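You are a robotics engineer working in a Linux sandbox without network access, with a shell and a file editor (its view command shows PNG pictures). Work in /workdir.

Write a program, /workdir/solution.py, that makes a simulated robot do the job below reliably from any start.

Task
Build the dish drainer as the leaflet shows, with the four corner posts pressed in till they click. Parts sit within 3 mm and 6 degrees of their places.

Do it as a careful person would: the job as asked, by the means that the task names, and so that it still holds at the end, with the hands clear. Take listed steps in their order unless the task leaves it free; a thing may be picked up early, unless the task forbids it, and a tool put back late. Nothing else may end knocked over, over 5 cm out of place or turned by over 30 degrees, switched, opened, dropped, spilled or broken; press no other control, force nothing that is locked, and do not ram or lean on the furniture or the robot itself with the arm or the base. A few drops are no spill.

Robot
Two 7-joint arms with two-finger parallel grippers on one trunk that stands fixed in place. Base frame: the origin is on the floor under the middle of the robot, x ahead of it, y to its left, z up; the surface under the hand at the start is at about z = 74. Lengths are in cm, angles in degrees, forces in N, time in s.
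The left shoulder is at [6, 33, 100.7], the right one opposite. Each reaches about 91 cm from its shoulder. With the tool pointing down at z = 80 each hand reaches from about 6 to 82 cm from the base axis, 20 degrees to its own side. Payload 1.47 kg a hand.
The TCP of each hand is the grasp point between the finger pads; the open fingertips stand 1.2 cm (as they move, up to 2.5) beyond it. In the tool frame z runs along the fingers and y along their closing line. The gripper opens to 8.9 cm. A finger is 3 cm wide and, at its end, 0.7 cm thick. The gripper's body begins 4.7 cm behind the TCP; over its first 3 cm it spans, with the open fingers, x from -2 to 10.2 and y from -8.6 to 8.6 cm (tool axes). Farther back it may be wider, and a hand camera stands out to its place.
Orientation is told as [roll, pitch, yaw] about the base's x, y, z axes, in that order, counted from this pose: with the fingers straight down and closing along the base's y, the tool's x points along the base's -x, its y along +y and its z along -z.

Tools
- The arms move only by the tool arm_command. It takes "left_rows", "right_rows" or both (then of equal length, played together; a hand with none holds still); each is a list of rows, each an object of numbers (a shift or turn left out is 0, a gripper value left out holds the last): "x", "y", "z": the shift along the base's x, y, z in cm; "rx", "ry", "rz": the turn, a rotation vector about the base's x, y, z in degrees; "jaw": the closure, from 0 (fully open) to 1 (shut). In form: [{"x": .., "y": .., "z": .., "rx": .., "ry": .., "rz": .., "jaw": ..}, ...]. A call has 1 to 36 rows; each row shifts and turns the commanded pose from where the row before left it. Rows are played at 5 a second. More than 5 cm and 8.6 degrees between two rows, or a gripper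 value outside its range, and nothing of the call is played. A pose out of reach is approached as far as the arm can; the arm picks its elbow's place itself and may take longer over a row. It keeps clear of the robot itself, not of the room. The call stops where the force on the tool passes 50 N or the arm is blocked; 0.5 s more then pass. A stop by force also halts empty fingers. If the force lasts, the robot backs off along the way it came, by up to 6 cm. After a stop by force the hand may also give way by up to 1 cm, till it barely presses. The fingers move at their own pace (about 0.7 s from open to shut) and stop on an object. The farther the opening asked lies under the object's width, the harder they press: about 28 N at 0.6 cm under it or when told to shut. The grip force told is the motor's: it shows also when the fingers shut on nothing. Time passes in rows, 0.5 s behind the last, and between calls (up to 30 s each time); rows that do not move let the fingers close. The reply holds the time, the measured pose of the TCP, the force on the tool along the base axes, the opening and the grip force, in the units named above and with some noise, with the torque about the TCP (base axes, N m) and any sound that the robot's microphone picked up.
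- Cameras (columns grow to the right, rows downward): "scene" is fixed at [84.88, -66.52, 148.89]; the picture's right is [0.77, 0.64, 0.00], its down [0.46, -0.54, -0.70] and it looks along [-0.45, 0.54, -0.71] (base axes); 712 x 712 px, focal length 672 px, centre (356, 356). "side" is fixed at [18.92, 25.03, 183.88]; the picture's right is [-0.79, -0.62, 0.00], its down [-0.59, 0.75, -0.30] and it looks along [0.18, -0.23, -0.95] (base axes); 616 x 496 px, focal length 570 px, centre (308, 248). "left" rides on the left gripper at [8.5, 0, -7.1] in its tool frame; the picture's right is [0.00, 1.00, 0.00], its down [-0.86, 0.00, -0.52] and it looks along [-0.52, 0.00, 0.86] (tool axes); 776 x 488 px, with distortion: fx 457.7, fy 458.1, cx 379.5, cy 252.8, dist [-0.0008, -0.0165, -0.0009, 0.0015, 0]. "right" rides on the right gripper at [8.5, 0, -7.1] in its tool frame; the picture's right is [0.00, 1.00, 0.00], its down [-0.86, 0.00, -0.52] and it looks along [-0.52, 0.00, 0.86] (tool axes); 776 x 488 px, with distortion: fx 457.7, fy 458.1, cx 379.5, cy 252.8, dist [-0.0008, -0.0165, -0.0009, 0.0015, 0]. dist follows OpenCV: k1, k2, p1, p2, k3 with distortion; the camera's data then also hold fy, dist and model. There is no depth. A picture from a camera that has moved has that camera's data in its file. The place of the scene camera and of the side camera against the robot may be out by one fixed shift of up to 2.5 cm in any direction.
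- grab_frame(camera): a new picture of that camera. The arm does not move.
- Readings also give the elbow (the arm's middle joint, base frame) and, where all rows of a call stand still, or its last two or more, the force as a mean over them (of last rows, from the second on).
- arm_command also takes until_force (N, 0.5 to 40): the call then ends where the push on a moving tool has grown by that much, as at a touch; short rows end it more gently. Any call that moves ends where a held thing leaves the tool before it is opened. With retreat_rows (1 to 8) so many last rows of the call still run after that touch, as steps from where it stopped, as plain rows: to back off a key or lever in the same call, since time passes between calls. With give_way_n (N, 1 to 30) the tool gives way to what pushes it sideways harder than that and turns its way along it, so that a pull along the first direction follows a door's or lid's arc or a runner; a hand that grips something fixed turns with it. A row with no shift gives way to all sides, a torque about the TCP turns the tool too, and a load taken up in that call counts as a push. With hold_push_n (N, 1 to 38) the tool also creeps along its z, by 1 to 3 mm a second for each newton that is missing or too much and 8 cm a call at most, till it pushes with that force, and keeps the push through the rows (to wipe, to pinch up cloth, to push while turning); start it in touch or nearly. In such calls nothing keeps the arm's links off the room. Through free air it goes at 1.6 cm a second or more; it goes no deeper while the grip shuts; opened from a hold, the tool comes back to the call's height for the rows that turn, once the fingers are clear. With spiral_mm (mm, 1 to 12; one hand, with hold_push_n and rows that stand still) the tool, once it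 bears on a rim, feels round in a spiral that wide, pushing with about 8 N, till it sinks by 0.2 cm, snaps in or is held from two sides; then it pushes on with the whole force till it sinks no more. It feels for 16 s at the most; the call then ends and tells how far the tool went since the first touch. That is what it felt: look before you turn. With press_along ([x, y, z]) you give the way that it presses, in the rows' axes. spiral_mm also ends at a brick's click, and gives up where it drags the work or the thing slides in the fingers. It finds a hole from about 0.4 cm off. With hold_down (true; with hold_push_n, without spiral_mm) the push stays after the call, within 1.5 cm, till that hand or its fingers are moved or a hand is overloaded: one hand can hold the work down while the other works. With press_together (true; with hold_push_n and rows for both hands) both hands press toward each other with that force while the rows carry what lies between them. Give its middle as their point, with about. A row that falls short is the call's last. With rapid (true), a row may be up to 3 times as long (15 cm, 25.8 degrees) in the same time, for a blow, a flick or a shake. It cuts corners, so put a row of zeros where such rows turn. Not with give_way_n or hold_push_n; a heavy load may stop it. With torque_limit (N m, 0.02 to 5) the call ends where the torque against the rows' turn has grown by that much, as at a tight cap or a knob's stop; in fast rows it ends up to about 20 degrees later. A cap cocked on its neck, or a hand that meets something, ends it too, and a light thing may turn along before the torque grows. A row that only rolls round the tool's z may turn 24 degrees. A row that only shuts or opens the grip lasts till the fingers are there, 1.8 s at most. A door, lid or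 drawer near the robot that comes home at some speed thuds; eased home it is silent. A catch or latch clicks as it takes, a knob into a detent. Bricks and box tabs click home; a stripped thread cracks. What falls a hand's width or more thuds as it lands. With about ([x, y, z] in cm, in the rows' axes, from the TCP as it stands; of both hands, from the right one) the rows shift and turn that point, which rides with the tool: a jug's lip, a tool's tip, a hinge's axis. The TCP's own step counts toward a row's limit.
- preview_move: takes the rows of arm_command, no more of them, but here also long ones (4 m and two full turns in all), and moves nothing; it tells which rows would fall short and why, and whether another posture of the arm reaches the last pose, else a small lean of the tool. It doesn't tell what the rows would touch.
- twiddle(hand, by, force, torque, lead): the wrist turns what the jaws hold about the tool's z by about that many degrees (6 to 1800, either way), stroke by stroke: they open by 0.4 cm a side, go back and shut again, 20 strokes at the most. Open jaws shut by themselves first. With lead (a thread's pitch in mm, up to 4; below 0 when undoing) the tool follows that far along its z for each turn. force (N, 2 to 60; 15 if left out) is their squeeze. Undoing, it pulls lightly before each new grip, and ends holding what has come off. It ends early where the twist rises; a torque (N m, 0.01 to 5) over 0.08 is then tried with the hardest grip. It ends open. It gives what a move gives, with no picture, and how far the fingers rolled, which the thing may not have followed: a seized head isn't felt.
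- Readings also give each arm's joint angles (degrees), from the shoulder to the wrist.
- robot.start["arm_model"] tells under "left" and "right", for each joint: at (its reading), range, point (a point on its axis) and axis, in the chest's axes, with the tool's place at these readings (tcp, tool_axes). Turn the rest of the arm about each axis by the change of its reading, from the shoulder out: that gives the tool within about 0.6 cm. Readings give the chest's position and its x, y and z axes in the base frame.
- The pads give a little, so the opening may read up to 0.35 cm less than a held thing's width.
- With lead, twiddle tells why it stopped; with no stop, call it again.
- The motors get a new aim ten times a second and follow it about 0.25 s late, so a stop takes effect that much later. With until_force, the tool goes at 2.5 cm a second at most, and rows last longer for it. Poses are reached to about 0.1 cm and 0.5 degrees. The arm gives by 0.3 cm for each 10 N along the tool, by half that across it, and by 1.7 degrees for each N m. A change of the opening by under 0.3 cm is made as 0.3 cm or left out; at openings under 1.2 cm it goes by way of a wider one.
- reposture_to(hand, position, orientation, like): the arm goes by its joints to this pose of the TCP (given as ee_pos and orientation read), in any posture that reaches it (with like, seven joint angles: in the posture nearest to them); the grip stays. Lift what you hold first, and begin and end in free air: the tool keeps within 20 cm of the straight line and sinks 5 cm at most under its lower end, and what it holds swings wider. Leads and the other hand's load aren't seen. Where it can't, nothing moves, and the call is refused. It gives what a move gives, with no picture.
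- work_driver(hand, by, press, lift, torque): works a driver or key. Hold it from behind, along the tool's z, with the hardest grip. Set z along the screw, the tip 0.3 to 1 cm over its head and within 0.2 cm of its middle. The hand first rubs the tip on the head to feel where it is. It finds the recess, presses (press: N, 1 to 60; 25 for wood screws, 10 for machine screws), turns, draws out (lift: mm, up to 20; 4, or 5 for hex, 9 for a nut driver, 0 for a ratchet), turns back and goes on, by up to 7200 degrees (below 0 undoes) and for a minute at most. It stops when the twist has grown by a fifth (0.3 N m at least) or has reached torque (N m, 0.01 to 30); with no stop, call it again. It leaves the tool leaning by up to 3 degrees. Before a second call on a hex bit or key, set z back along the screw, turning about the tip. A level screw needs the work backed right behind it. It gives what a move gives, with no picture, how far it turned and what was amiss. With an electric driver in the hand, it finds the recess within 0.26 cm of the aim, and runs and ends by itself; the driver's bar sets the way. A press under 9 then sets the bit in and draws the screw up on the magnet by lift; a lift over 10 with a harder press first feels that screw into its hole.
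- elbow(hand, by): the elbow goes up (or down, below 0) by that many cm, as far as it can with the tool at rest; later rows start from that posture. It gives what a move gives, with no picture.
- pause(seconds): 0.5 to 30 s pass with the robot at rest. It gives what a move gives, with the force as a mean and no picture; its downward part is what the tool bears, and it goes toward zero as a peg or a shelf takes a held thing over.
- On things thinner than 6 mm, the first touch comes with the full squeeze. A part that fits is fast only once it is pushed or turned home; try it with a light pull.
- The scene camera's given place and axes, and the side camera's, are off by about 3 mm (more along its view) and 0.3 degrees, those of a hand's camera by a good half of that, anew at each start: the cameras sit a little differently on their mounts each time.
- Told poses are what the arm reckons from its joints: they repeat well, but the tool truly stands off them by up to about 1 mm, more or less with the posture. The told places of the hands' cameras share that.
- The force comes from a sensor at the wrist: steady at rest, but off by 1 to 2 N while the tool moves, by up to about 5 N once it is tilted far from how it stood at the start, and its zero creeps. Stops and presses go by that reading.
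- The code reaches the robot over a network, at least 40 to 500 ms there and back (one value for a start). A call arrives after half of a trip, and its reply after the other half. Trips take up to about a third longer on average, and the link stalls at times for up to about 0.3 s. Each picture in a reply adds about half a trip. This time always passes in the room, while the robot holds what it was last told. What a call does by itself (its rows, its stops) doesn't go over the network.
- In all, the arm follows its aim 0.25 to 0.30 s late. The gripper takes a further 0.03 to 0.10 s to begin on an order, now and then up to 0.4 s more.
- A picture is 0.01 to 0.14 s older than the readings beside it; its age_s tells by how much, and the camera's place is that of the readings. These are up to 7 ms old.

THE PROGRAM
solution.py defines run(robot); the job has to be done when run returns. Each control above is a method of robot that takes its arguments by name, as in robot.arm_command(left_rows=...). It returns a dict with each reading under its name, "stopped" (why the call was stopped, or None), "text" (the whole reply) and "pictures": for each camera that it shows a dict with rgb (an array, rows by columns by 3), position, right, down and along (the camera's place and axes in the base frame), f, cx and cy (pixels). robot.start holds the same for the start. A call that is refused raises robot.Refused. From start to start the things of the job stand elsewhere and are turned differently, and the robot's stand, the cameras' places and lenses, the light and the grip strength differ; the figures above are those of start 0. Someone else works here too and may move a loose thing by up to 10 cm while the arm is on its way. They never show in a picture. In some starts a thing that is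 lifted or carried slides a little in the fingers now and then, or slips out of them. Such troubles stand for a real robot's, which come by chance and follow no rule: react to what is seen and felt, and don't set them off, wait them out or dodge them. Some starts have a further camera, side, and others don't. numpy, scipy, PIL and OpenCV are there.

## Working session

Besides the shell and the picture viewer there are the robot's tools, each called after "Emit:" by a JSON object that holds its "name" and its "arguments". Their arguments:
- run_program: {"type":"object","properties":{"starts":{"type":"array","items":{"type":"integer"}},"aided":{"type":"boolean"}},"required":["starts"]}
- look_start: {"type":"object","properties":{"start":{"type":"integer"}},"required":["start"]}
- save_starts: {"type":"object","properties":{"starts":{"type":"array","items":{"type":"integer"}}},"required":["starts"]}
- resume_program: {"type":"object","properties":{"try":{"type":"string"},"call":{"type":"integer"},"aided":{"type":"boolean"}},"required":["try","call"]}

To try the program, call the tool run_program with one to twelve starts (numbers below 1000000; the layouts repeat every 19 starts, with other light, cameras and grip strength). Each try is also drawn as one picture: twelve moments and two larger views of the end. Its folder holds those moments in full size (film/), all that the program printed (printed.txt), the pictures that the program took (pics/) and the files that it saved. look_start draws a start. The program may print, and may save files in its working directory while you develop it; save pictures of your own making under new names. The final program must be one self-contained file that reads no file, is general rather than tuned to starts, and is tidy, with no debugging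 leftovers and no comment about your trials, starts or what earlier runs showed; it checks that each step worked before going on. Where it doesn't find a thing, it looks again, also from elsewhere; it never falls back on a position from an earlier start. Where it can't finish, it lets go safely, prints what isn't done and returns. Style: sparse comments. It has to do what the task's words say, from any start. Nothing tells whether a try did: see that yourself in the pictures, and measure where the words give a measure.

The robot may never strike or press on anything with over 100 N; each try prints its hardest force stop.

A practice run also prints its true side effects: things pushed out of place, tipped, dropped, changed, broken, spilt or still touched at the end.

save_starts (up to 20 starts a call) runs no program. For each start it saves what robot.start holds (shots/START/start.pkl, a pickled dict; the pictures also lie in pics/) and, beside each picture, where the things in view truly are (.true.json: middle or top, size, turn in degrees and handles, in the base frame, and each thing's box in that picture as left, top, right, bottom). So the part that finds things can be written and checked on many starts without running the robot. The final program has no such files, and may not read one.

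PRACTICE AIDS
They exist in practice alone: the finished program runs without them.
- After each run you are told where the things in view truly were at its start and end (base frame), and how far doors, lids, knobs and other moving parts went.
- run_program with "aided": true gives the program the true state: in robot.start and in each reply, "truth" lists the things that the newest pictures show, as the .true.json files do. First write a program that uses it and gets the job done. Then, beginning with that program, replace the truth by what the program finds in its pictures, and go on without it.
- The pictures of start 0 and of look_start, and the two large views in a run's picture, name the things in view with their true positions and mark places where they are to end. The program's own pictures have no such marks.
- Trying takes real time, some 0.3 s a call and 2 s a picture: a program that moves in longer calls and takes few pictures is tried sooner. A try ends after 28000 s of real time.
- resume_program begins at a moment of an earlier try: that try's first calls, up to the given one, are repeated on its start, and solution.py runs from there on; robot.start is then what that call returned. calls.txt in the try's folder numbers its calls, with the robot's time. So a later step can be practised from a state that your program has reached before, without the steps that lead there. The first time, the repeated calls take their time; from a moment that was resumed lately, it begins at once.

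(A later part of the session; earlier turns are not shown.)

```bash
cd /workdir; cat src/10_geom.py src/20_shapes.py src/30_fit.py
```

```text
"""Builds the dish drainer: every part is located by fitting its edge model to hand-camera
pictures, carried by whichever arm can reach, and inserted under sight and touch."""
import contextlib
import functools
import itertools
from collections import namedtuple

import cv2
import numpy as np
from numpy.linalg import inv
from scipy import fft
from scipy.optimize import linear_sum_assignment
from scipy.spatial.transform import Rotation

EX, EY, EZ = np.eye(3)
TABLE = 74.0


# ---------------------------------------------------------------- frames

def frame(p=(0, 0, 0), yaw=0., pitch=0., roll=0.):
    T = np.eye(4)
    T[:3, :3] = Rotation.from_euler('xyz', [roll, pitch, yaw], degrees=True).as_matrix()
    T[:3, 3] = p
    return T


def twist(v):
    T = np.eye(4)
    T[:3, :3] = Rotation.from_rotvec(v[3:]).as_matrix()
    T[:3, 3] = v[:3]
    return T


def untwist(T):
    return np.r_[T[:3, 3], Rotation.from_matrix(T[:3, :3]).as_rotvec()]


def put(T, p):
    return np.asarray(p, float) @ T[:3, :3].T + T[:3, 3]


def shifted(T, d):
    U = T.copy()
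    U[:3, 3] += d
    return U


def turned(T, R, point):
    """T turned by R about a point, both given in the frame that T stands in."""
    return frame(point) @ R @ frame(np.negative(point)) @ T


def norm(v):
    return np.linalg.norm(v, axis=-1)


def unit(v):
    v = np.asarray(v, float)
    return v / np.maximum(norm(v), 1e-9)[..., None]


def yaw_of(T):
    return np.degrees(np.arctan2(T[1, 0], T[0, 0]))


def angle(a, b):
    return np.degrees(np.arccos(np.clip(unit(a) @ unit(b), -1, 1)))


def wrap(a):
    return (a + 180.) % 360. - 180.


def along(a, b):
    """A frame midway between a and b whose z runs from a to b."""
    z = unit(np.subtract(b, a))
    x = unit(np.cross(EY if abs(z[1]) < .9 else EX, z))
    T = np.eye(4)
    T[:3] = np.c_[x, np.cross(z, x), z, np.add(a, b) / 2]
    return T


class Solids:
    """Boxes and cylinders: frames, half sizes, roundness and the body that each belongs to."""

    def __init__(self, items):
        self.items = items
        self.T = np.array([i[0] for i in items]).reshape(-1, 4, 4)
        self.half = np.array([i[1] for i in items]).reshape(-1, 3)
        self.round = np.array([i[2] for i in items], bool)
        self.owner = np.array([id(i[3]) for i in items])

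    def near(self, p, radius):
        keep = self.distance(np.array([p])).min(0) < radius if self.items else []
        return Solids([i for i, k in zip(self.items, keep) if k])

    def distance(self, P):
        q = np.abs(np.einsum('mji,nmj->nmi', self.T[:, :3, :3], P[:, None] - self.T[:, :3, 3], optimize=True))
        q[:, self.round, 0] = np.hypot(q[:, self.round, 0], q[:, self.round, 1])
        q[:, self.round, 1] = 0
        q -= self.half
        return norm(np.maximum(q, 0)) + np.minimum(q.max(-1), 0)

    def least(self, P, limit):
        """Each point's distance to the nearest solid, told exactly only where it is under limit."""
        extent = np.einsum('mij,mj->mi', np.abs(self.T[:, :3, :3]), self.half) + limit
        close = (np.abs(P[:, None] - self.T[:, :3, 3]) < extent).all(2).any(1)
        gap = np.full(len(P), float(limit))
        if close.any():
            gap[close] = self.distance(P[close]).min(1)
        return gap

    def hide(self, P, eye, own, margin=.08):
        """Which of the points P on the body own cannot be seen from eye."""
        hidden = np.zeros(len(P), bool)
        to, span = self.T[:, :3, 3] - eye, norm(P - eye)
        d = (P - eye) / span[:, None]
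        n, m = np.nonzero((to ** 2).sum(1) - (d @ to.T) ** 2 < (norm(self.half) + 2 * margin) ** 2)
        h = self.half[m] + np.where(self.owner[m] == id(own), -.025, margin)[:, None]
        o = np.einsum('kji,kj->ki', self.T[m, :3, :3], P[n] - self.T[m, :3, 3])
        v = np.einsum('kji,kj->ki', self.T[m, :3, :3], -d[n]) + 1e-9
        t0, t1 = (-h - o) / v, (h - o) / v
        lo, hi = np.minimum(t0, t1), np.maximum(t0, t1)
        k = self.round[m]
        a, b = (v[k, :2] ** 2).sum(1), (o[k, :2] * v[k, :2]).sum(1)
        root = np.sqrt(np.maximum(b * b - a * ((o[k, :2] ** 2).sum(1) - h[k, 0] ** 2), 0))
        lo[k, :2], hi[k, :2] = ((-b - root) / a)[:, None], ((-b + root) / a)[:, None]
        hidden[n[np.minimum(hi.min(1), span[n]) > np.maximum(lo.max(1), .3) + 1e-6]] = True
        return hidden


# ---------------------------------------------------------------- the parts

class Shape:
    """Edge samples and solids of a part; its origin is the middle of its underside and z is up.
    A sample is a point and a tangent. It may tell the way to its brighter side; on a rounded
    outline it has a signed radius and may tell which way that outline faces."""

    def __init__(self):
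        self.rows, self.solids = [], []

    def edge(self, P, tangent, bright=0., radius=0., facing=0.):
        n = np.ones((len(P), 3))
        self.rows.append(np.c_[P, n * unit(tangent), n * bright, n * facing, n[:, 0] * radius])

    def line(self, a, b, step=.4, **marks):
        n = max(2, round(norm(np.subtract(b, a)) / step))
        self.edge(a + np.outer((np.arange(n) + .5) / n, np.subtract(b, a)), np.subtract(b, a), **marks)

    def circle(self, x, y, z, r, bright=0, n=16):
        a = (np.arange(n) + .5) * 2 * np.pi / n
        out = np.c_[np.cos(a), np.sin(a), 0 * a]
        self.edge((x, y, z) + r * out, np.cross(EZ, out), bright * out)

    def outline(self, x, y, z, hx, hy, corner=0., bright=0, step=.4):
        a, b, q = hx - corner, hy - corner, np.radians([15, 45, 75])
        for s, t in SIGNS:
            self.line((x + s * hx, y, z), (x + s * hx, y + t * b, z), step, bright=bright * s * EX)
            self.line((x, y + t * hy, z), (x + s * a, y + t * hy, z), step, bright=bright * t * EY)
            if corner:
                out = np.c_[s * np.cos(q), t * np.sin(q), 0 * q]
                self.edge((x + s * a, y + t * b, z) + corner * out, np.cross(EZ, out), bright * out)

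    def box(self, x, y, z0, z1, hx, hy, is_round=False):
        self.solids.append((frame((x, y, (z0 + z1) / 2)), (hx, hy, (z1 - z0) / 2), is_round))

    def walls(self, x, z0, z1, hx, hy, thick):
        for s in (-1, 1):
            self.box(x + s * (hx - thick / 2), 0, z0, z1, thick / 2, hy)
            self.box(x, s * (hy - thick / 2), z0, z1, hx, thick / 2)

    def block(self, x, y, z0, z1, hx, hy, foot=True, step=.4):
        self.box(x, y, z0, z1, hx, hy)
        for z in (z1, z0)[:1 + foot]:
            self.outline(x, y, z, hx, hy, step=step)
        for s, t in SIGNS:
            self.line((x + s * hx, y + t * hy, z0), (x + s * hx, y + t * hy, z1), step)

    def bevel(self, a, b, r, facing, step=.4):
        for s in (-r, r):
            self.line(a, b, step, radius=s, facing=unit(facing))

    def rod(self, a, b, r, step=.25):
        self.solids.append((along(a, b), (r, r, norm(np.subtract(b, a)) / 2), True))
        self.bevel(a, b, r, (0, 0, 0), step)

    def done(self):
        E = np.vstack(self.rows)
        self.P, self.tangent, self.bright, self.facing, self.radius = E[:, :3], E[:, 3:6], E[:, 6:9], E[:, 9:12], E[:, 12]
        self.skin = np.vstack([put(F, box_skin(np.multiply(half, (.85, .85, 1) if is_round else 1), .7))
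                               for F, half, is_round in self.solids])
        self.core = np.vstack([put(F, box_skin(np.multiply(half, .4), .7)) for F, half, _ in self.solids])
        self.middle = (self.skin.min(0) + self.skin.max(0)) / 2
        return self

    def lowest(self, T):
        def bottom(F, half, is_round):
            slope = np.abs(F[2, :3])
            return F[2, 3] - slope[2] * half[2] - (half[0] * norm(slope[:2]) if is_round else slope[:2] @ half[:2])
        return min(bottom(T @ F, half, is_round) for F, half, is_round in self.solids)


def box_skin(half, step):
    """Points spread over the surface of a box."""
    P = np.stack(np.meshgrid(*(np.linspace(-h, h, int(np.ceil(2 * h / step)) + 1) for h in half)), -1).reshape(-1, 3)
    return P[(np.abs(P) > np.subtract(half, 1e-6)).any(1)]


SIGNS = list(itertools.product((-1, 1), repeat=2))
FLOOR, SOCKET_TOP, PIN_TOP, FRAME_TOP = .72, 2.45, 2.12, 1.89
SOCKET_X, SOCKET_Y, RUNNER_X, RUNNER_Y, FRAME_X = 12.2, 8.2, -3.2, 4., 9.4
HOOP_HOLES, PEG_HOLES, SHOULDER = (np.arange(6) - 2.5) * 2.5, (-4.5, 4.5), 6.6


def base_shape():
    s = Shape()
    s.box(0, 0, 0, FLOOR, 14, 10)
    s.walls(0, 0, 1.98, 14, 10, .28)
    s.outline(0, 0, 1.98, 14, 10, 1.24, step=.8)
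    s.outline(0, 0, 1.98, 13.72, 9.72, .96, 1, .8)
    s.walls(FRAME_X, 0, FRAME_TOP, 2.86, 4.61, .3)
    s.outline(FRAME_X, 0, FRAME_TOP, 2.86, 4.61, bright=-1)
    s.outline(FRAME_X, 0, FRAME_TOP, 2.56, 4.31, bright=1)
    for i, j in SIGNS:
        x, y = i * SOCKET_X, j * SOCKET_Y
        s.box(x, y, 0, SOCKET_TOP, 1.1, 1.1, True)
        s.circle(x, y, SOCKET_TOP, 1.1, -1, 32)
        s.circle(x, y, SOCKET_TOP, .715, 1, 32)
        x, y = RUNNER_X + i * 7.9, j * RUNNER_Y
        s.rod((x, y, FLOOR + .1), (x, y, PIN_TOP - .35), .4)
        s.circle(x, y, PIN_TOP, .24, -1, 10)
    return s.done()


def bar_shape(hx, hy, height, holes):
    s = Shape()
    s.block(0, 0, 0, height, hx, hy)
    for (x, r), z in itertools.product(holes, (0, height)):
        s.circle(x, 0, z, r, 1, 14)
    return s.done()


def hoop_shape():
    s = Shape()
    a = np.radians(np.arange(0, 181, 15))
    path = np.vstack([(0, 4, .3), np.c_[0 * a, 4.01 * np.cos(a), 4.05 + 4.01 * np.sin(a)], (0, -4, .3)])
    for p, q in zip(path, path[1:]):
        s.rod(p, q, .3, .35)
    for y in (-4, 4):
        s.circle(0, y, 0, .16, n=12)
    return s.done()


def holder_shape():
    s = Shape()
    a, b = 1.8, 3.55
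    s.box(0, 0, 0, 6.5, 2.47, b)
    s.box(0, 0, 0, 6.5, a, 4.22)
    s.outline(0, 0, 8.5, 2.19, 3.94, .26, 1)
    for i in (-1, 1):
        s.box(i * 2.37, 0, 6.5, 8.4, .08, b)
        s.box(0, i * 4.12, 6.5, 8.4, a, .08)
        for z, r, up in ((8.37, .13, 1), (.3, .3, -1)):
            s.bevel((i * (2.5 - r), -b, z), (i * (2.5 - r), b, z), r, (i, 0, up))
            s.bevel((-a, i * (4.25 - r), z), (a, i * (4.25 - r), z), r, (0, i, up))
    for i, j in SIGNS:
        s.box(i * a, j * b, 0, 7.9, .68, .68, True)
        s.bevel((i * a, j * b, .3), (i * a, j * b, 8.2), .7, (i, j, 0))
        for k in (-1, 1):
            s.line((i * 1.98, j * .32 + k * .13, 8.08), (i * 2.2, j * .32 + k * .13, 8.08), .08, bright=-k * EY)
    return s.done()


def divider_shape():
    s = Shape()
    s.block(0, 0, 0, 9.85, 2.125, .15, step=.3)
    return s.done()


def post_shape():
    s = Shape()
    s.rod((0, 0, .2), (0, 0, SHOULDER), .7)
    s.rod((0, 0, SHOULDER), (0, 0, 7.75), .4)
    s.circle(0, 0, .2, .7, n=24)
    s.circle(0, 0, SHOULDER, .7, n=24)
    s.circle(0, 0, 8.1, .24, n=10)
    return s.done()


def peg_shape():
    s = Shape()
    s.rod((0, 0, .35), (0, 0, 1.2), .4)
    s.rod((0, 0, 1.2), (0, 0, 5.22), .63)
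    s.rod((0, 0, 5.22), (0, 0, 6.2), .65)
    for z, r, n in ((0, .24, 12), (1.2, .63, 20), (5.22, .65, 20), (6.4, .45, 14)):
        s.circle(0, 0, z, r, n=n)
    return s.done()


def board_shape(hx, hy, bars):
    s = Shape()
    s.block(0, 0, 0, 1, hx, hy, False, .8)
    for x, y, top, bx, by in bars:
        s.block(x, y, 1, top, bx, by, False, .6)
    return s.done()


def leaflet_shape():
    """The leaflet on its stand; its origin is the middle of its lower edge."""
    s = Shape()
    s.box(9.5, 0, 0, .2, 9.5, 21)
    s.solids.append((frame(pitch=32) @ frame((.3, 0, 15)), (.3, 21.5, 15), False))
    s.line((0, -21, .1), (0, 21, .1), bright=EX)
    return s.done()


SHAPES = dict(
    base=base_shape(), hoop=hoop_shape(), holder=holder_shape(), divider=divider_shape(), post=post_shape(), peg=peg_shape(),
    runner=bar_shape(8.8, 1., 1.6, [(-7.9, .4), (7.9, .4)] + [(x, .315) for x in HOOP_HOLES]),
    rail=bar_shape(13.5, .9, 1.4, [(x, .425) for x in (-SOCKET_X, SOCKET_X) + PEG_HOLES]),
    leaflet=leaflet_shape(),
    tray=board_shape(14.48, 14, [(0, 10.8, 3., 12.5, 1.4), (0, 5.5, 2.6, 12.5, 1.1), (-7, -1, 3.2, 1.2, 2.8)]),
    rack=board_shape(14.48, 13, [(4, 0, 3.42, .9, 12), (12, 0, 3.42, .9, 12)]))


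BARS = ('runner', 'rail')


class Body:
    """A thing in the room; its pose is kept against its parent (another body, a hand or the room)."""

    def __init__(self, kind, local, parent=None):
        self.kind, self.local, self.parent = kind, local, parent

    @property
    def shape(self):
        return SHAPES[self.kind]

    def pose(self, view=None):
        return self.local if self.parent is None else self.parent.pose(view) @ self.local

    def middle(self):
        return put(self.pose(), self.shape.middle)

    def attach(self, parent):
        T = self.pose()
        self.parent = parent
        self.local = T if parent is None else inv(parent.pose()) @ T

    def line(self):
        return [self] + (self.parent.line() if isinstance(self.parent, Body) else [])

    def solids(self, view=None):
        T = self.pose(view)
        return [(T @ F, half, is_round, self) for F, half, is_round in self.shape.solids]


def finger_reach(width):
    """How far the fingertips stand beyond the TCP at this opening."""
    return np.interp(width, (0, 1.5, 3, 4.5, 6, 7.5, 8.9), (2.5, 2.52, 2.48, 2.35, 2.12, 1.75, 1.2))


def hand_boxes(width):
    """The gripper as boxes in the tool frame, each as its x, y and z range."""
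    w, tip = width / 2, finger_reach(width)
    out, low = np.interp(width, (0, 3, 6, 8.9), (5.3, 6.5, 7.8, 8.7)), np.interp(width, (0, 3, 6, 8.9), (3.6, 4., 4.8, 6.))
    half = [(1.55, w, w + .7, tip - 3.9, tip), (.8, w + .7, w + 1.3, tip - 3.9, tip - .8),
            (1.5, w, w + 1.75, tip - 7.3, tip - 3.9), (.75, w + 1.7, w + 2.8, tip - 7.3, tip - 4.9),
            (.75, w + 2.7, out, -low - 3.5, -low + .4)]
    boxes = [(-x, x, *sorted((s * y0, s * y1)), z0, z1) for x, y0, y1, z0, z1 in half for s in (-1, 1)]
    return boxes + [(-2.2, 2.8, -4.5, 4.5, -6.5, -4.5), (-2.8, 3., -4.9, 4.9, -9., -6.5), (-3.8, 3.8, -5., 5., -20., -9.),
                    (-5.9, -3., -2.2, 2.2, -11.8, -7.9), (7.2, 10.9, -1.8, 1.8, -9.8, -6.2), (3., 8., -.6, .6, -12.5, -9.)]


def hand_solids(T, width):
    return [(T @ frame(np.reshape(b, (3, 2)).mean(1)), np.diff(np.reshape(b, (3, 2))).ravel() / 2, False, None)
            for b in hand_boxes(width)]


@functools.cache
def hand_skin(width):
    """Points on the gripper, and which of them are on the fingertips."""
    skins = [put(T, box_skin(half, .5 if i < 4 else 1.4)) for i, (T, half, _, _) in enumerate(hand_solids(np.eye(4), width))]
    return np.vstack(skins), np.concatenate([np.full(len(P), i < 4) for i, P in enumerate(skins)])


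# ---------------------------------------------------------------- pictures and edge fitting

class View:
    """One undistorted picture, with the hands as they stood. The camera is told @ lens.local."""

    def __init__(self, picture, lens, hands):
        self.K = np.array([[picture['f'], 0, picture['cx']], [0, picture.get('fy', picture['f']), picture['cy']], [0, 0, 1.]])
        rgb = np.ascontiguousarray(picture['rgb'], np.float32)
        self.size = rgb.shape[1::-1]
        grid = cv2.initUndistortRectifyMap(self.K, np.array(picture.get('dist', [0] * 5), float), None, self.K, self.size, cv2.CV_32F)
        rgb = cv2.remap(rgb, *grid, cv2.INTER_CUBIC, borderMode=cv2.BORDER_REPLICATE)
        light = rgb @ np.float32([.3, .55, .15])
        warm = cv2.GaussianBlur(rgb[..., 0] - rgb[..., 2], (0, 0), .9)
        self.image = cv2.GaussianBlur(np.dstack([light, warm]), (0, 0), .7)
        self.told, self.lens, self.hands = told_camera(picture), lens, hands
        self.slack = Body(None, np.eye(4))

    def camera(self):
        return shifted(self.told @ self.lens.local, self.slack.local[:3, 3])

    def project(self, P):
        c = put(inv(self.camera()), P)
        z = np.maximum(c[..., 2:], 1e-3)
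        return c[..., :2] / z * self.K.diagonal()[:2] + self.K[:2, 2], c

    def inside(self, uv, pad=3):
        return ((uv > pad) & (uv < np.array(self.size) - 1 - pad)).all(-1)

    def sample(self, uv):
        uv = uv.astype(np.float32)
        return cv2.remap(self.image, uv[..., 0], uv[..., 1], cv2.INTER_CUBIC, borderMode=cv2.BORDER_REPLICATE)

    def blockers(self, bodies):
        hands = [s for T, w in self.hands.values() for s in hand_solids(T, w) if norm(s[0][:3, 3] - self.told[:3, 3]) > 5]
        return Solids([s for b in bodies for s in b.solids(self)] + hands)


def told_camera(picture):
    T = np.eye(4)
    T[:3, :3] = Rotation.from_matrix(np.c_[picture['right'], picture['down'], picture['along']]).as_matrix()
    T[:3, 3] = picture['position']
    return T


class Edges:
    """The samples of one body that show in one view, and the picture's edges near each of them."""

    def __init__(self, view, body, blockers):
        self.view, self.body, self.index = view, body, np.arange(len(body.shape.P))
        P, tangent, _ = self.world()
        eye = view.camera()[:3, 3]
        uv, c = view.project(P)
        s, T = body.shape, body.pose(view)
        faces = (unit(put(inv(T), P) - s.P) * s.facing).sum(1) >= .68 * norm(s.facing)
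        k = np.flatnonzero(faces & view.inside(uv) & (c[:, 2] > 3) & (norm(np.cross(tangent, unit(eye - P))) > .2))
        self.index = k[~blockers.hide(P[k], eye, body)]

    def world(self):
        s, k, T = self.body.shape, self.index, self.body.pose(self.view)
        P, tangent = put(T, s.P[k]), s.tangent[k] @ T[:3, :3].T
        across = unit(np.cross(tangent, self.view.camera()[:3, 3] - P))
        return P + across * s.radius[k, None], tangent, s.bright[k] @ T[:3, :3].T

    def search(self, reach):
        """Finds the four strongest edges across each sample, within reach (cm) of it."""
        P, tangent, bright = self.world()
        uv, c = self.view.project(P)
        t = unit(self.view.project(P + .01 * tangent)[0] - uv)
        self.normal = t[:, ::-1] * (1, -1)
        sign = np.sign(((self.view.project(P + .01 * bright)[0] - uv) * self.normal).sum(1))[:, None]
        self.scale = self.view.K[0, 0] / c[:, 2]
        n = int(min(40, reach * self.scale.max() + 3) * 2)
        s = np.arange(-n, n + 1) / 2
        profile = sum(self.view.sample((uv + o * t)[:, None] + s[:, None] * self.normal[:, None]) for o in (-1.2, 0, 1.2)) / 3
        g = profile[:, 2:] - profile[:, :-2]
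        power = np.hypot(g[..., 0], .8 * g[..., 1]) * np.where(sign * g[..., 0] < 0, .15, 1)
        power /= 1.5 + .025 * profile[:, 1:-1, 0]
        a, b, d = power[:, :-2], power[:, 1:-1], power[:, 2:]
        peak = np.where((b > a) & (b >= d), b, 0)
        best = np.argsort(-peak, axis=1)[:, :4]
        place = s[2:-2] + .25 * (a - d) / np.minimum(a - 2 * b + d, -1e-6)
        self.place = np.take_along_axis(place, best, 1) + (uv * self.normal).sum(1)[:, None]
        strength = np.take_along_axis(peak, best, 1) ** 2
        self.strength = strength / (1.5 + strength)

    def match(self, spread):
        """Each sample's way to its edge (pixels), its weight, and how that way changes as the point moves."""
        P = self.world()[0]
        uv, c = self.view.project(P)
        off = self.place - (uv * self.normal).sum(1)[:, None]
        sigma = np.maximum(spread * self.scale, .55)[:, None]
        w = self.strength * np.exp(-.5 * (off / sigma) ** 2)
        total = w.sum(1) + 1e-9
        nf = self.normal * self.view.K.diagonal()[:2] / c[:, 2:]
        slope = np.c_[nf, -(nf * c[:, :2]).sum(1) / c[:, 2]] @ self.view.camera()[:3, :3].T
        return P, (w * off).sum(1) / total, total / (total + .3) / sigma[:, 0] ** 2, slope

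    def support(self):
        off = self.place - (self.view.project(self.world()[0])[0] * self.normal).sum(1)[:, None]
        return (self.strength * np.exp(-.5 * (off / np.maximum(.035 * self.scale, 1.)[:, None]) ** 2)).max(1)


class Free:
    """Lets a body move in a fit, by about shift (cm) and turn (degrees) along and about the axes of
    pivot, a frame in the body's own coordinates."""

    def __init__(self, body, shift, turn, pivot=np.eye(4)):
        self.body, self.pivot, self.start, self.x = body, pivot, body.local.copy(), np.zeros(6)
        self.sigma = np.r_[np.ones(3) * shift, np.radians(np.ones(3) * turn)] + 1e-5

    def step(self, dx):
        self.x += dx
        self.body.local = self.start @ self.pivot @ twist(self.x) @ inv(self.pivot)

    def slopes(self, edges, P, slope):
        view = edges.view
        if self.body is view.slack:
            return np.c_[-slope, 0 * slope]
        if self.body is view.lens:
            F, slope = view.camera(), -slope
        elif self.body in edges.body.line():
            F = self.body.pose(view) @ self.pivot
        else:
            return None
        return np.c_[slope @ F[:3, :3], np.cross(P - F[:3, 3], slope) @ F[:3, :3]]


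def fit(views, bodies, free, scene, reach=.4):
    """Moves the free bodies till the edges of bodies lie on those in the views. Returns for each body
    the share of its visible samples that found an edge, and their number."""
    spreads = [s for s in (1., .6, .35, .2, .12, .07) if s < reach] + [.04, .02]
    prior = np.concatenate([f.sigma for f in free]) ** -2 if free else None
    for stage, spread in enumerate(spreads if free else spreads[-1:]):
        if stage == 0 or spread in (.2, .04):
            sets = []
            for view in views:
                blockers = view.blockers(scene)
                sets += [e for e in (Edges(view, b, blockers) for b in bodies) if len(e.index) > 3]
        for e in sets:
            e.search(2.5 * spread)
        for _ in range(4 if free else 0):
            H, g = np.diag(prior), -prior * np.concatenate([f.x for f in free])
            for e in sets:
                P, off, weight, slope = e.match(spread)
                blocks = [(i, J) for i, J in enumerate(f.slopes(e, P, slope) for f in free) if J is not None]
                if blocks:
                    k = np.concatenate([np.arange(6) + 6 * i for i, _ in blocks])
                    J = np.hstack([J for _, J in blocks])
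                    JW = J.T * weight * .3
                    H[np.ix_(k, k)] += JW @ J
                    g[k] += JW @ off
            for f, dx in zip(free, np.linalg.solve(H, g).reshape(-1, 6)):
                f.step(dx)
    found = {b: np.concatenate([e.support() for e in sets if e.body is b] + [[]]) for b in bodies}
    return {b: (s.mean() if len(s) else 0., len(s)) for b, s in found.items()}
```

```bash
cd /workdir; cat src/40_find.py src/50_arm.py
```

```text
# ---------------------------------------------------------------- searching the table

CELL = .2


class TopView:
    """Pictures laid flat at chosen heights: how edges run there and how much it looks like wood.
    What the hands or the known bodies cover is left out."""

    def __init__(self, views, centre, half, known):
        self.views, self.known, self.levels = views, known, {}
        self.corner = np.subtract(centre[:2], half)
        self.shape = np.ceil(2 * np.ones(2) * half / CELL).astype(int)
        self.padded = [fft.next_fast_len(n + 120, True) for n in self.shape]

    def clear(self, view, z):
        mask = np.ones(view.size[::-1], np.uint8)
        for T, half, _, _ in view.blockers(self.known).items:
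            P = put(T, np.array(list(itertools.product(*zip(np.negative(half) - .1, np.add(half, .1))))))
            uv, c = view.project(P)
            if P[:, 2].max() > z and c[:, 2].min() > 1:
                cv2.fillConvexPoly(mask, cv2.convexHull(uv.round().astype(np.int32)), 0)
        return mask

    def level(self, z):
        if z not in self.levels:
            P = np.dstack([np.moveaxis(np.indices(self.shape), 0, -1) * CELL + self.corner, np.full(self.shape, z)])
            total = np.zeros((*self.shape, 5), np.float32)
            for view in self.views:
                uv, c = view.project(P)
                uv = uv.clip(-9, 9999).astype(np.float32)
                seen = cv2.remap(self.clear(view, z), uv[..., 0], uv[..., 1], cv2.INTER_NEAREST) * (c[..., 2] > 3)
                flat = cv2.remap(cv2.GaussianBlur(view.image, (0, 0), .8), uv[..., 0], uv[..., 1], cv2.INTER_LINEAR)
                light = np.maximum(flat[..., 0], 0) + 25
                flat = np.dstack([np.log(light), flat[..., 1] / light])
                gx, gy = np.gradient(flat, axis=(0, 1))
                xx, xy, yy = (gx * gx).sum(-1), (gx * gy).sum(-1), (gy * gy).sum(-1)
                runs = cv2.GaussianBlur(np.dstack([xx - yy, 2 * xy]) / (xx + yy + .06 ** 2)[..., None], (0, 0), .8)
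                total += np.dstack([runs, flat, np.ones(self.shape)]) * cv2.erode(seen, np.ones((3, 3)))[..., None]
            seen = np.minimum(total[..., 4:], 1)
            field = total[..., :4] / (total[..., 4:] + 1e-3)
            around = cv2.GaussianBlur(np.dstack([field[..., 2:], seen]), (0, 0), 12)
            field[..., 2:] += (1 - seen) * around[..., :2] / (around[..., 2:] + 1e-4)
            self.levels[z] = fft.rfft2(np.moveaxis(field, -1, 0), self.padded)
        return self.levels[z]

    def score(self, plan, yaw, tone):
        """How well a plan, turned by yaw, fits with its middle on each cell."""
        P, across, inner, outer, top = plan

        def stamp(points, values):
            grid = np.zeros(self.padded, np.float32)
            np.add.at(grid, tuple((put(frame(yaw=yaw), points)[:, :2] / -CELL).round().astype(int).T), values)
            return fft.rfft2(grid)

        def cells(spectrum):
            return fft.irfft2(spectrum, self.padded)[:self.shape[0], :self.shape[1]]

        heights, turn, edges = np.round(P[:, 2]), 2 * (across + np.radians(yaw)), 0
        for z in np.unique(heights):
            k = heights == z
            field = self.level(round(P[k, 2].mean(), 1))
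            edges += field[0] * stamp(P[k], np.cos(turn[k])) + field[1] * stamp(P[k], np.sin(turn[k]))
        if not tone:
            return cells(edges) / len(P)
        field = self.level(top)
        step = stamp(np.vstack([inner, outer]), np.r_[np.full(len(inner), 1 / len(inner)), np.full(len(outer), -1 / len(outer))])
        contrast = cells((float(np.sign(tone)) * .4 * field[2] - field[3]) * step)
        return cells(edges) / len(P) + abs(tone) * contrast.clip(-1, .45)


def plan_of(kind, rest):
    """What shows from above of a part resting at the pose rest: level edges, inside and surroundings."""
    body = Body(kind, rest)
    s, solids = body.shape, Solids(body.solids())
    P, tangent = put(rest, s.P), s.tangent @ rest[:3, :3].T
    across = unit(np.cross(tangent, EZ))
    P = P + across * s.radius[:, None]
    sky = rest[:3, 3] + 1e4 * EZ
    k = (abs(tangent[:, 2]) < .3) & ~solids.hide(P, sky, body) & (P[:, 2] > P[:, 2].max() - 2.6)
    k &= ~Solids([(T, np.add(h, (.06, .06, 0)), r, o) for T, h, r, o in solids.items]).hide(P + .3 * EZ, sky, body)
    top = round(float(np.median(P[k, 2])), 1)
    lo, hi = P.min(0) - 1.2, P.max(0) + 1.2
    grid = np.stack(np.meshgrid(np.arange(lo[0], hi[0], CELL), np.arange(lo[1], hi[1], CELL), [top - .1]), -1).reshape(-1, 3)
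    gap = np.minimum(solids.distance(grid), solids.distance(grid - .6 * EZ)).min(1)
    return P[k], np.arctan2(across[k, 1], across[k, 0]), grid[gap < 0], grid[(gap > .35) & (gap < 1.1)], top


def propose(top, kind, rests, yaws, tone=0., count=4):
    """The best places for a part, as (score, pose). A rest is its pose when lying at x = y = 0."""
    found = []
    for rest in rests:
        plan = plan_of(kind, rest)
        scores = np.array([top.score(plan, yaw, tone) for yaw in yaws])
        best, pick = scores.max(0), scores.argmax(0)
        for _ in range(count):
            i, j = np.unravel_index(best.argmax(), best.shape)
            found.append((best[i, j], frame((*(top.corner + (i * CELL, j * CELL)), 0), yaws[pick[i, j]]) @ rest))
            best[max(0, i - 12):i + 13, max(0, j - 12):j + 13] = -9
    return sorted(found, key=lambda f: -f[0])


# Pitch and roll in which a part can lie, and whether it is lighter or darker than wood.
LYING = dict(runner=((0, 0), (0, 90)), rail=((0, 0), (0, 90)), holder=((0, 0), (90, 0), (0, 90)), hoop=((90, 0),),
             divider=((0, 90),), post=((90, 0),), peg=((90, 0),))
TONE = dict(runner=1, rail=-1, holder=-1, hoop=.5, divider=1, post=.5, peg=.3)
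# The rating from which a match is trusted.
SURE = dict(runner=.67, rail=.62, holder=.58, hoop=.6, divider=.66, post=.6, peg=.6)


def resting(kind, pitch, roll, height):
    R = frame(pitch=pitch, roll=roll)
    return shifted(R, np.r_[-put(R, SHAPES[kind].middle)[:2], height - SHAPES[kind].lowest(R)])


def loosely(body, shift, turn):
    return Free(body, shift, turn, frame(body.shape.middle))


def level(body, shift, turn):
    return Free(body, (shift, shift, 0), (0, 0, turn), inv(body.pose()) @ frame(body.middle()))


def rating(share, count):
    return share * count / (count + 20)


def sunk(shape, T, solids, depth):
    """The share of a part's surface that would lie inside other things."""
    return (solids.least(put(T, shape.skin), .1) < -depth).mean()


def flattened(shape, T, solids):
    """The pose like T in which a part lies flat on the table, in the base or on a board."""
    up = max(np.vstack([T[:3, :3].T, -T[:3, :3].T]), key=lambda axis: axis[2])
    T = turned(T, twist(np.r_[0, 0, 0, unit(np.cross(up, EZ)) * np.radians(angle(up, EZ))]), put(T, shape.middle))
    poses = [shifted(T, (TABLE + z - shape.lowest(T)) * EZ) for z in (0, FLOOR, 1)]
    return min(poses, key=lambda U: sunk(shape, U, solids, .05))


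def settle_on(kind, T, views, known, reach):
    """Fits a loose part from the pose T: freely, rocked both ways and flat. Returns its rating and pose."""
    shape, found = SHAPES[kind], []
    for rock in (0, -14, 14) if kind in BARS else (0,):
        body = Body(kind, T @ turned(np.eye(4), frame(roll=rock), shape.middle))
        for turn, span in (((0, 4, 4), reach), (6, .15)) if kind in BARS else ((10, reach),):
            score = rating(*fit(views, [body], [loosely(body, span, turn)], known + [body], span)[body])
        found.append((score, body.local))
    best, solids = max(found, key=lambda f: f[0]), Solids([s for b in known for s in b.solids()])
    body = Body(kind, flattened(shape, best[1], solids))
    if norm(body.middle() - put(best[1], shape.middle)) < .6:
        score = rating(*fit(views, [body], [level(body, .3, 3)], known + [body], .3)[body])
        under = np.r_[body.middle()[:2], shape.lowest(body.local) - .1]
        at_rest = not sunk(shape, body.local, solids, .1) and (under[2] < TABLE or solids.least(under[None], .1)[0] < 0)
        dbg('  cand flat', best[0], score, at_rest)
        if score > best[0] - (.2 if at_rest else .03):
            return max(score, best[0]), body.local
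    return best


def search(kind, views, centre, half, known):
    """The likeliest pose of a loose part near centre, with its rating."""
    shape, top, found = SHAPES[kind], TopView(views, centre, half, known), [(0., None)]
    solids = Solids([s for b in known for s in b.solids()])
    yaws = np.arange(0, 180, 3.) if kind in BARS else np.arange(0, 360, 6.)
    for lie in LYING[kind]:
        for score, start in propose(top, kind, [resting(kind, *lie, z) for z in (TABLE, TABLE + 1)], yaws, TONE[kind], 2)[:3]:
            for yaw in (0, 180) if kind in ('post', 'peg', 'holder') and any(lie) else (0,):
                rated, T = settle_on(kind, turned(start, frame(yaw=yaw), put(start, shape.middle)), views, known, .7)
                dbg('  cand', kind, score, T, rated)
                if sunk(shape, T, solids, .2) < .05 and (solids.least(put(T, shape.core), .1) < 0).mean() < .1:
                    found.append((rated, T))
    return max(found, key=lambda f: f[0])


# ---------------------------------------------------------------- the arms

UPRIGHT = np.diag([-1., 1., -1., 1.])
OPEN = 8.9


class Trouble(Exception):
    """A step did not go as planned."""


class Lost(Exception):
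    """The job cannot go on."""


def lean_of(T):
    return unit(np.cross(T[:3, 2], EZ)) * np.radians(angle(T[:3, 2], -EZ))


def heading(T):
    """The tool's yaw with its lean taken out."""
    return np.degrees(np.arctan2(-T[1, 0] - T[0, 1], T[1, 1] - T[0, 0]))


def tool_at(state):
    """The tool's pose from position, heading and lean."""
    return shifted(twist(np.r_[0, 0, 0, state[4:]]) @ frame(yaw=state[3]) @ UPRIGHT, state[:3])


class Arm:
    def __init__(self, robot, side, arms):
        self.robot, self.side, self.arms = robot, side, arms
        self.sign = 1 if side == 'left' else -1
        self.shoulder = np.add(robot.start['chest position'], robot.start['arm_model'][side]['point'][1])
        self.lens = Body(None, np.eye(4))
        self.read(robot.start)
        self.mount, self.looks = inv(self.T) @ told_camera(robot.start['pictures'][side]), 1
        self.limit, self.wall, self.heard = 99., 50., ''

    def read(self, reply):
        self.T = frame(reply[self.side + '_ee_pos'], *reply[self.side + '_orientation'][::-1]) @ UPRIGHT
        self.width = reply[self.side + '_grip_width']
        self.force = np.array(reply[self.side + '_contact_force'])
        self.elbow = reply[self.side + '_elbow'] - self.shoulder
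        self.roll = 180 + self.sign * reply[self.side + '_joint angles'][6]

    def pose(self, view=None):
        return self.T if view is None else view.hands[self.side][0]

    def view(self, picture):
        return View(picture, self.lens, {a.side: (a.T, a.width) for a in self.arms})

    def look(self):
        """Takes a picture; the camera's place tells the hand's pose more finely than the readings do."""
        picture = self.robot.grab_frame(camera=self.side)['pictures'][self.side]
        self.looks += 1
        self.mount = self.mount @ twist(untwist(inv(self.T @ self.mount) @ told_camera(picture)) / self.looks)
        self.T = told_camera(picture) @ inv(self.mount)
        return self.view(picture)

    def wrist(self, T):
        """The way from the shoulder to the wrist joint."""
        z = T[:3, 2]
        d = T[:3, 3] - 24.7 * z - self.shoulder
        return d - 7.6 * unit(d - (d @ z) * z)

    def bearing(self, T):
        d = self.wrist(T)
        return np.degrees(np.arctan2(d[1], d[0]))

    def spare(self, T):
        return 63.9 - norm(self.wrist(T))

    def near_wall(self, T):
        """Whether the raised elbow would stick out too far toward the wall."""
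        w = self.wrist(T)
        rise = np.arctan2(w[2], norm(w[:2])) + np.arccos(np.clip((w @ w - 348) / (59.5 * norm(w)), -1, 1))
        return self.shoulder[1] + min(0, 29.8 * np.cos(rise)) * unit(w[:2])[1] > max(self.wall - 18, self.shoulder[1] + .5)

    def winding(self, T):
        """How far the last joint stands from the middle of its range."""
        return wrap(heading(T) - self.bearing(T) - 180)

    def strain(self, T):
        """The cost of working at T and of lifting from there."""
        if T[2, 2] > -.52 or -self.sign * T[1, 3] > self.limit or self.near_wall(shifted(T, 7 * EZ)):
            return np.inf
        spare, winding = min(self.spare(T), self.spare(shifted(T, 7 * EZ))), abs(self.winding(T))
        return np.inf if spare < 0 or winding > 152 else max(0, 3 - spare) / 3 + max(0, winding - 70) / 60

    def within_reach(self, T):
        while self.spare(T) < 0 and T[0, 3] > 25:
            T = shifted(T, -.2 * unit(self.wrist(T) * (1, 1, 0)))
        while self.near_wall(T):
            T = shifted(T, (.2, .1, 0))
        return T

    def path(self, goal, step):
        """Poses on the straight way to goal; the hand turns the way round that its last joint allows."""
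        a, b = (np.r_[T[:3, 3], heading(T), lean_of(T)] for T in (self.T, goal))
        if abs(wrap(b[3] - a[3])) < 8:
            b[3] = a[3] + wrap(b[3] - a[3])
        else:
            middle = self.bearing(self.T) + self.roll
            a[3], b[3] = middle + wrap(a[3] - middle), self.bearing(goal) + 180 + self.winding(goal)
        n = max(1, norm((b - a)[:3]) / step, (abs(b[3] - a[3]) + np.degrees(norm((b - a)[4:]))) / 8)
        return [tool_at(s) for s in np.linspace(a, b, int(np.ceil(n)) + 1)[1:]]

    def call(self, control, **arguments):
        reply = getattr(self.robot, control)(**arguments)
        for arm in self.arms:
            arm.read(reply)
        self.heard += str(reply.get('heard', ''))
        return reply['stopped']

    def follow(self, poses, step=4.5, **options):
        """Moves through the poses; returns why the move was stopped, or None. The arm aims in
        steps of 1 mm and half a degree, so shifts are rounded and very small turns left out."""
        moves = np.array([np.r_[(B - A)[:3, 3], np.degrees(untwist(B @ inv(A))[3:])] for A, B in zip([self.T] + poses, poses)])
        moves[-1, :3] += moves[:, :3].sum(0).round(1) - moves[:, :3].sum(0)
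        if np.abs(moves[:, 3:]).sum(0).max() < .3:
            moves[:, 3:] = 0
        rows = []
        for move in moves:
            n = int(np.ceil(max(norm(move[:3]) / step, norm(move[3:]) / 8.4, .1)))
            rows += [dict(zip(('x', 'y', 'z', 'rx', 'ry', 'rz'), map(float, move / n)))] * n
        for i in range(0, len(rows), 36):
            if stopped := self.call('arm_command', **{self.side + '_rows': rows[i:i + 36]}, **options):
                return stopped

    def shift(self, d, step=2., **options):
        return self.follow([shifted(self.T, d)], step, **options)

    def jaw(self, width):
        self.call('arm_command', **{self.side + '_rows': [dict(jaw=float(np.clip(1 - width / OPEN, 0, 1)))]})

    def feel_in(self, width):
        return self.call('arm_command', **{self.side + '_rows': [dict(z=0)] * 2}, hold_push_n=8, spiral_mm=width, press_along=[0, 0, -1])

    def raise_elbow(self):
        """The elbow drifts sideways as the arm works, and could swing out into the room."""
        last, allowed = np.inf, 2 if self.shoulder[1] + self.elbow[1] > self.wall - 15 else 6
        while allowed < (drift := abs(self.elbow @ unit(np.cross(EZ, self.wrist(self.T))))) < last - 1:
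            last = drift
            self.call('elbow', hand=self.side, by=8)

    def fly(self, poses):
        """Follows a long way through free air, minding the elbow where the arm folds."""
        folded = 36 if self.shoulder[1] > self.wall - 25 else 27
        cuts = [i for i, T in enumerate(poses) if i == 0 or i % 3 == 0 and norm(self.wrist(T)[:2]) < folded]
        for i, j in zip(cuts, cuts[1:] + [len(poses)]):
            self.raise_elbow()
            if stopped := self.follow(poses[i:j]):
                dbg('SHORT stopped', stopped[:90], self.T)
                raise Trouble(stopped)
        if norm((self.T - poses[-1])[:3, 3]) > 1 or norm(untwist(inv(self.T) @ poses[-1])[3:]) > .07:
            dbg('SHORT', self.T, poses[-1])
            raise Trouble('a pose was out of reach')
```

```bash
cd /workdir; cat src/60_plan.py
```

```text
# ---------------------------------------------------------------- choosing grips

# A grasp holds the tool's pose on the part. The tool may come to it rocked sideways, so that the part
# turns as the jaws shut. A rough grasp only serves to pass the part on or set it down anew; for a
# shallow one the fingertips have to go right down to where the part lies.
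Grasp = namedtuple('Grasp', 'cost pose rock width margins rough shallow')
Plan = namedtuple('Plan', 'cost part slot arm grasp take leave opening', defaults=[None] * 7)


class Slot(Body):
    """A place for a part, which goes down by depth from where it first meets it.
    One without a parent is in the air, where the other hand takes the part over."""

    def __init__(self, kind, local, parent, depth=0.):
        super().__init__(kind, local, parent)
        self.depth = depth


@functools.cache
def symmetries(kind):
    flips = (0, 180) if kind in BARS + ('divider',) else (0,)
    return [turned(np.eye(4), frame(yaw=yaw, roll=flip), SHAPES[kind].middle)
            for yaw in range(0, 360, 15 if kind in ('post', 'peg') else 180) for flip in flips]


def apart(part, slot):
    """How far a part is from a place: the shift of its middle and its turn."""
    errors = (untwist(inv(slot.pose() @ S) @ part.pose()) for S in symmetries(part.kind))
    return norm(part.middle() - slot.middle()), min(np.degrees(norm(e[3:5 if part.kind in ('post', 'peg') else 6])) for e in errors)


@functools.cache
def bearings(kind):
    """The ways to hold a part out so that the two hands can meet on it, each from its own side."""
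    found = []
    for tilt, R in itertools.product((45, 0), Rotation.create_group('O').as_rotvec()):
        T = frame(roll=tilt) @ twist(np.r_[0, 0, 0, R]) @ frame(-SHAPES[kind].middle)
        if not any(np.allclose(T @ S, U, atol=.01) for S in symmetries(kind) for U in found):
            found.append(T)
    return found


@functools.cache
def grasps(kind):
    found = []

    def add(F, width, cost=0., depth=1.1, leans=(0, 12, 24, 35, 45, -12, -24, -40), rolls=(0,), rough=False):
        """The jaws close along F's y, and the fingertips come down to its origin."""
        for lean, roll in itertools.product(leans, rolls):
            a = np.radians(abs(lean))
            G = frame((0, 0, depth * np.cos(a) + 1.5 * np.sin(a)), 0, lean) @ UPRIGHT @ frame((0, 0, depth - finger_reach(width)))
            side = np.sign(roll) * EY
            rocked = shifted(turned(G, frame(roll=roll), -(width / 2 + 1.15) * side), .16 * side)
            price = cost + (lean / 22) ** 2 * (1 if lean > 0 else 3) + (roll / 10) ** 2
            found.append(Grasp(price, F @ G, inv(G) @ rocked, width, (.9,) if roll else (1.7, .9), rough, depth < .3 or roll != 0))

    def lying(F, width, cost=0., depth=.5, leans=(0, 12, 24, -12)):
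        for yaw in (0, 180):
            add(F @ frame(yaw=yaw), width, cost, depth, leans, rough=True)

    if kind in BARS:
        hx, hy, hz = SHAPES[kind].solids[0][1]
        for x in np.array((0, -.3, .3, -.6, .6)) * hx:
            for low in (.15, .35, .7, 1.):
                add(frame((x, 0, low)), 2 * hy, abs(x) / 4 + 4 * (low - .15), .65)
            for low in (.4, 1.1):
                add(frame((x, low - hy, hz), roll=-90), 2 * hz, abs(x) / 8 + 2 * low, .65, (0, 12, 24, 35, -12), rough=True)
        for x in np.arange(-4, 4.1):
            add(frame((x, 0, .15)), 2 * hy, 1 + abs(x) / 4, .65, (0, 15), (-19, -14, -9, 9, 14, 19))
    elif kind == 'hoop':
        for lean in (0, 12, 24, 35, 45, -12, -24, -40):
            add(frame((0, 0, 5.95 - .012 * abs(lean)), 90), .6, leans=(lean,))
        for a, y in itertools.product((-25, 0, 30), (-4, 4)):
            leg = frame((0, 0, 4.05), roll=max(a, 0) * np.sign(y)) @ frame((-.18, y, min(a, 0) / 12), pitch=90)
            lying(leg, .6, abs(a) / 30, .2, (0, 8, 16, -8))
    elif kind == 'holder':
        add(frame((0, 0, 5), 90), 5.)
        lying(frame((0, 0, 2.6), 90) @ frame((1.8, 0, 0), pitch=90), 5., 0, 1.1)
        lying(frame((0, 0, 2.6), pitch=90), 8.5, 3, 1.1)
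        lying(frame((0, 0, 2.5), 90, roll=180), 5., 0, 1.1)
    elif kind == 'divider':
        for low, cost in ((6.6, 0), (7.4, 1), (8.1, 2)):
            add(frame((0, 0, low)), .3, cost)
        lying(frame((0, 0, 4), 90) @ frame((-.03, 0, 0), pitch=90), 4.25, 0, .15, (0, 8, -8))
    else:
        width, low, top = (1.4, 3.6, 5.4) if kind == 'post' else (1.3, 3.1, 4.8)
        add(frame((0, 0, low)), width)
        for z, cost in ((2, 0), (.9 if kind == 'post' else 1.3, 1), (top, 0)):
            lying(frame((.2 - width / 2, 0, z), pitch=90), width, cost)
    return sorted(found, key=lambda g: g.cost)


def taking(plan):
    """The tool's pose as the jaws shut."""
    return plan.part.pose() @ plan.take @ grasps(plan.part.kind)[plan.grasp].rock


def release_width(grasp):
    return min(max(grasp.width + .8, 1.3), OPEN)


def way_out(T, in_air=False):
    """The direction in which open fingers slide off a part: straight back, or as nearly up as can be."""
    return -T[:3, 2] if in_air else unit(EZ - round(T[2, 1], 1) * T[:3, 1])


class Planner:
    """Finds the arm and the grasp that suit both where a part is and where it is to go.
    giver tells the arm that holds the part out, if any, with its pose and opening."""

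    def __init__(self, arms, solids, failed, giver, clearance):
        self.arms, self.solids, self.failed, self.giver, self.clearance = arms, solids, failed, giver, clearance
        self.choices, self.fits, self.around = (functools.cache(f) for f in (self._choices, self._fits, self._around))

    def in_air(self, body):
        return body.parent is None if isinstance(body, Slot) else bool(self.giver)

    def tool(self, body, g, s):
        grasp = grasps(body.kind)[g]
        T = body.pose() @ symmetries(body.kind)[s] @ grasp.pose
        return T if isinstance(body, Slot) else T @ grasp.rock

    def _choices(self, arm, body, g):
        tools = [self.tool(body, g, s) for s in range(len(symmetries(body.kind)))]
        costs = [(arm.strain(U), s) for s, U in enumerate(tools) if not self.in_air(body) or -arm.sign * U[1, 2] > .35]
        return sorted(c for c in costs if c[0] < np.inf)

    def _around(self, body):
        solids = [s for s in self.solids if s[3] is not body]
        if self.giver and not isinstance(body, Slot):
            solids += [(T, half + .35, False, None) for T, half, _, _ in hand_solids(*self.giver[1:])]
        return Solids(solids).near(body.middle(), 24)

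    def _fits(self, body, g, s, width):
        T, (skin, tips) = self.tool(body, g, s), hand_skin(width)
        way, need = way_out(T, self.in_air(body)), np.where(tips, .11, self.clearance)
        return not any((self.around(body).least(put(T, skin) + rise * way, .6) < need).any() for rise in (0, 1, 2.5, 5))

    def best(self, arm, body, g, widths):
        for extra, width in zip((0, 1.5), widths):
            for cost, s in self.choices(arm, body, g):
                if self.fits(body, g, s, width):
                    return cost + extra, symmetries(body.kind)[s] @ grasps(body.kind)[g].pose, width

    def plan(self, part, slot, rough=False):
        found = Plan(np.inf)
        arms = [arm for arm in self.arms if not self.giver or arm is not self.giver[0]]
        for (g, grasp), arm in itertools.product(enumerate(grasps(part.kind)), arms):
            cost = grasp.cost + 2 * self.failed.count((part, arm, g))
            if cost >= found.cost or grasp.rough > rough or not self.choices(arm, part, g) or not self.choices(arm, slot, g):
                continue
            if cost + self.choices(arm, part, g)[0][0] + self.choices(arm, slot, g)[0][0] < found.cost:
                take = self.best(arm, part, g, np.minimum(np.add(grasp.width, grasp.margins), OPEN))
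                leave = take and self.best(arm, slot, g, (release_width(grasp),))
                if leave and cost + take[0] + leave[0] < found.cost:
                    found = Plan(cost + take[0] + leave[0], part, slot, arm, g, take[1], leave[1], take[2])
        return found

    def route(self, part, slot, spots, moves):
        """The first of so many moves that bring a part to its slot by way of spots, costed as a whole."""
        if moves == 1:
            return self.plan(part, slot)
        found = Plan(np.inf)
        for first in sorted((self.plan(part, spot, True) for spot in spots), key=lambda p: p.cost):
            if first.cost < found.cost:
                spot, width = first.slot, grasps(part.kind)[first.grasp].width
                giver = (first.arm, spot.pose() @ first.leave, width) if spot.parent is None else None
                then = Planner(self.arms, [s for s in self.solids if s[3] is not part], [], giver, self.clearance)
                cost = first.cost + then.route(Body(part.kind, spot.pose()), slot, spots, moves - 1).cost
                found = min(found, first._replace(cost=cost), key=lambda p: p.cost)
        return found
```

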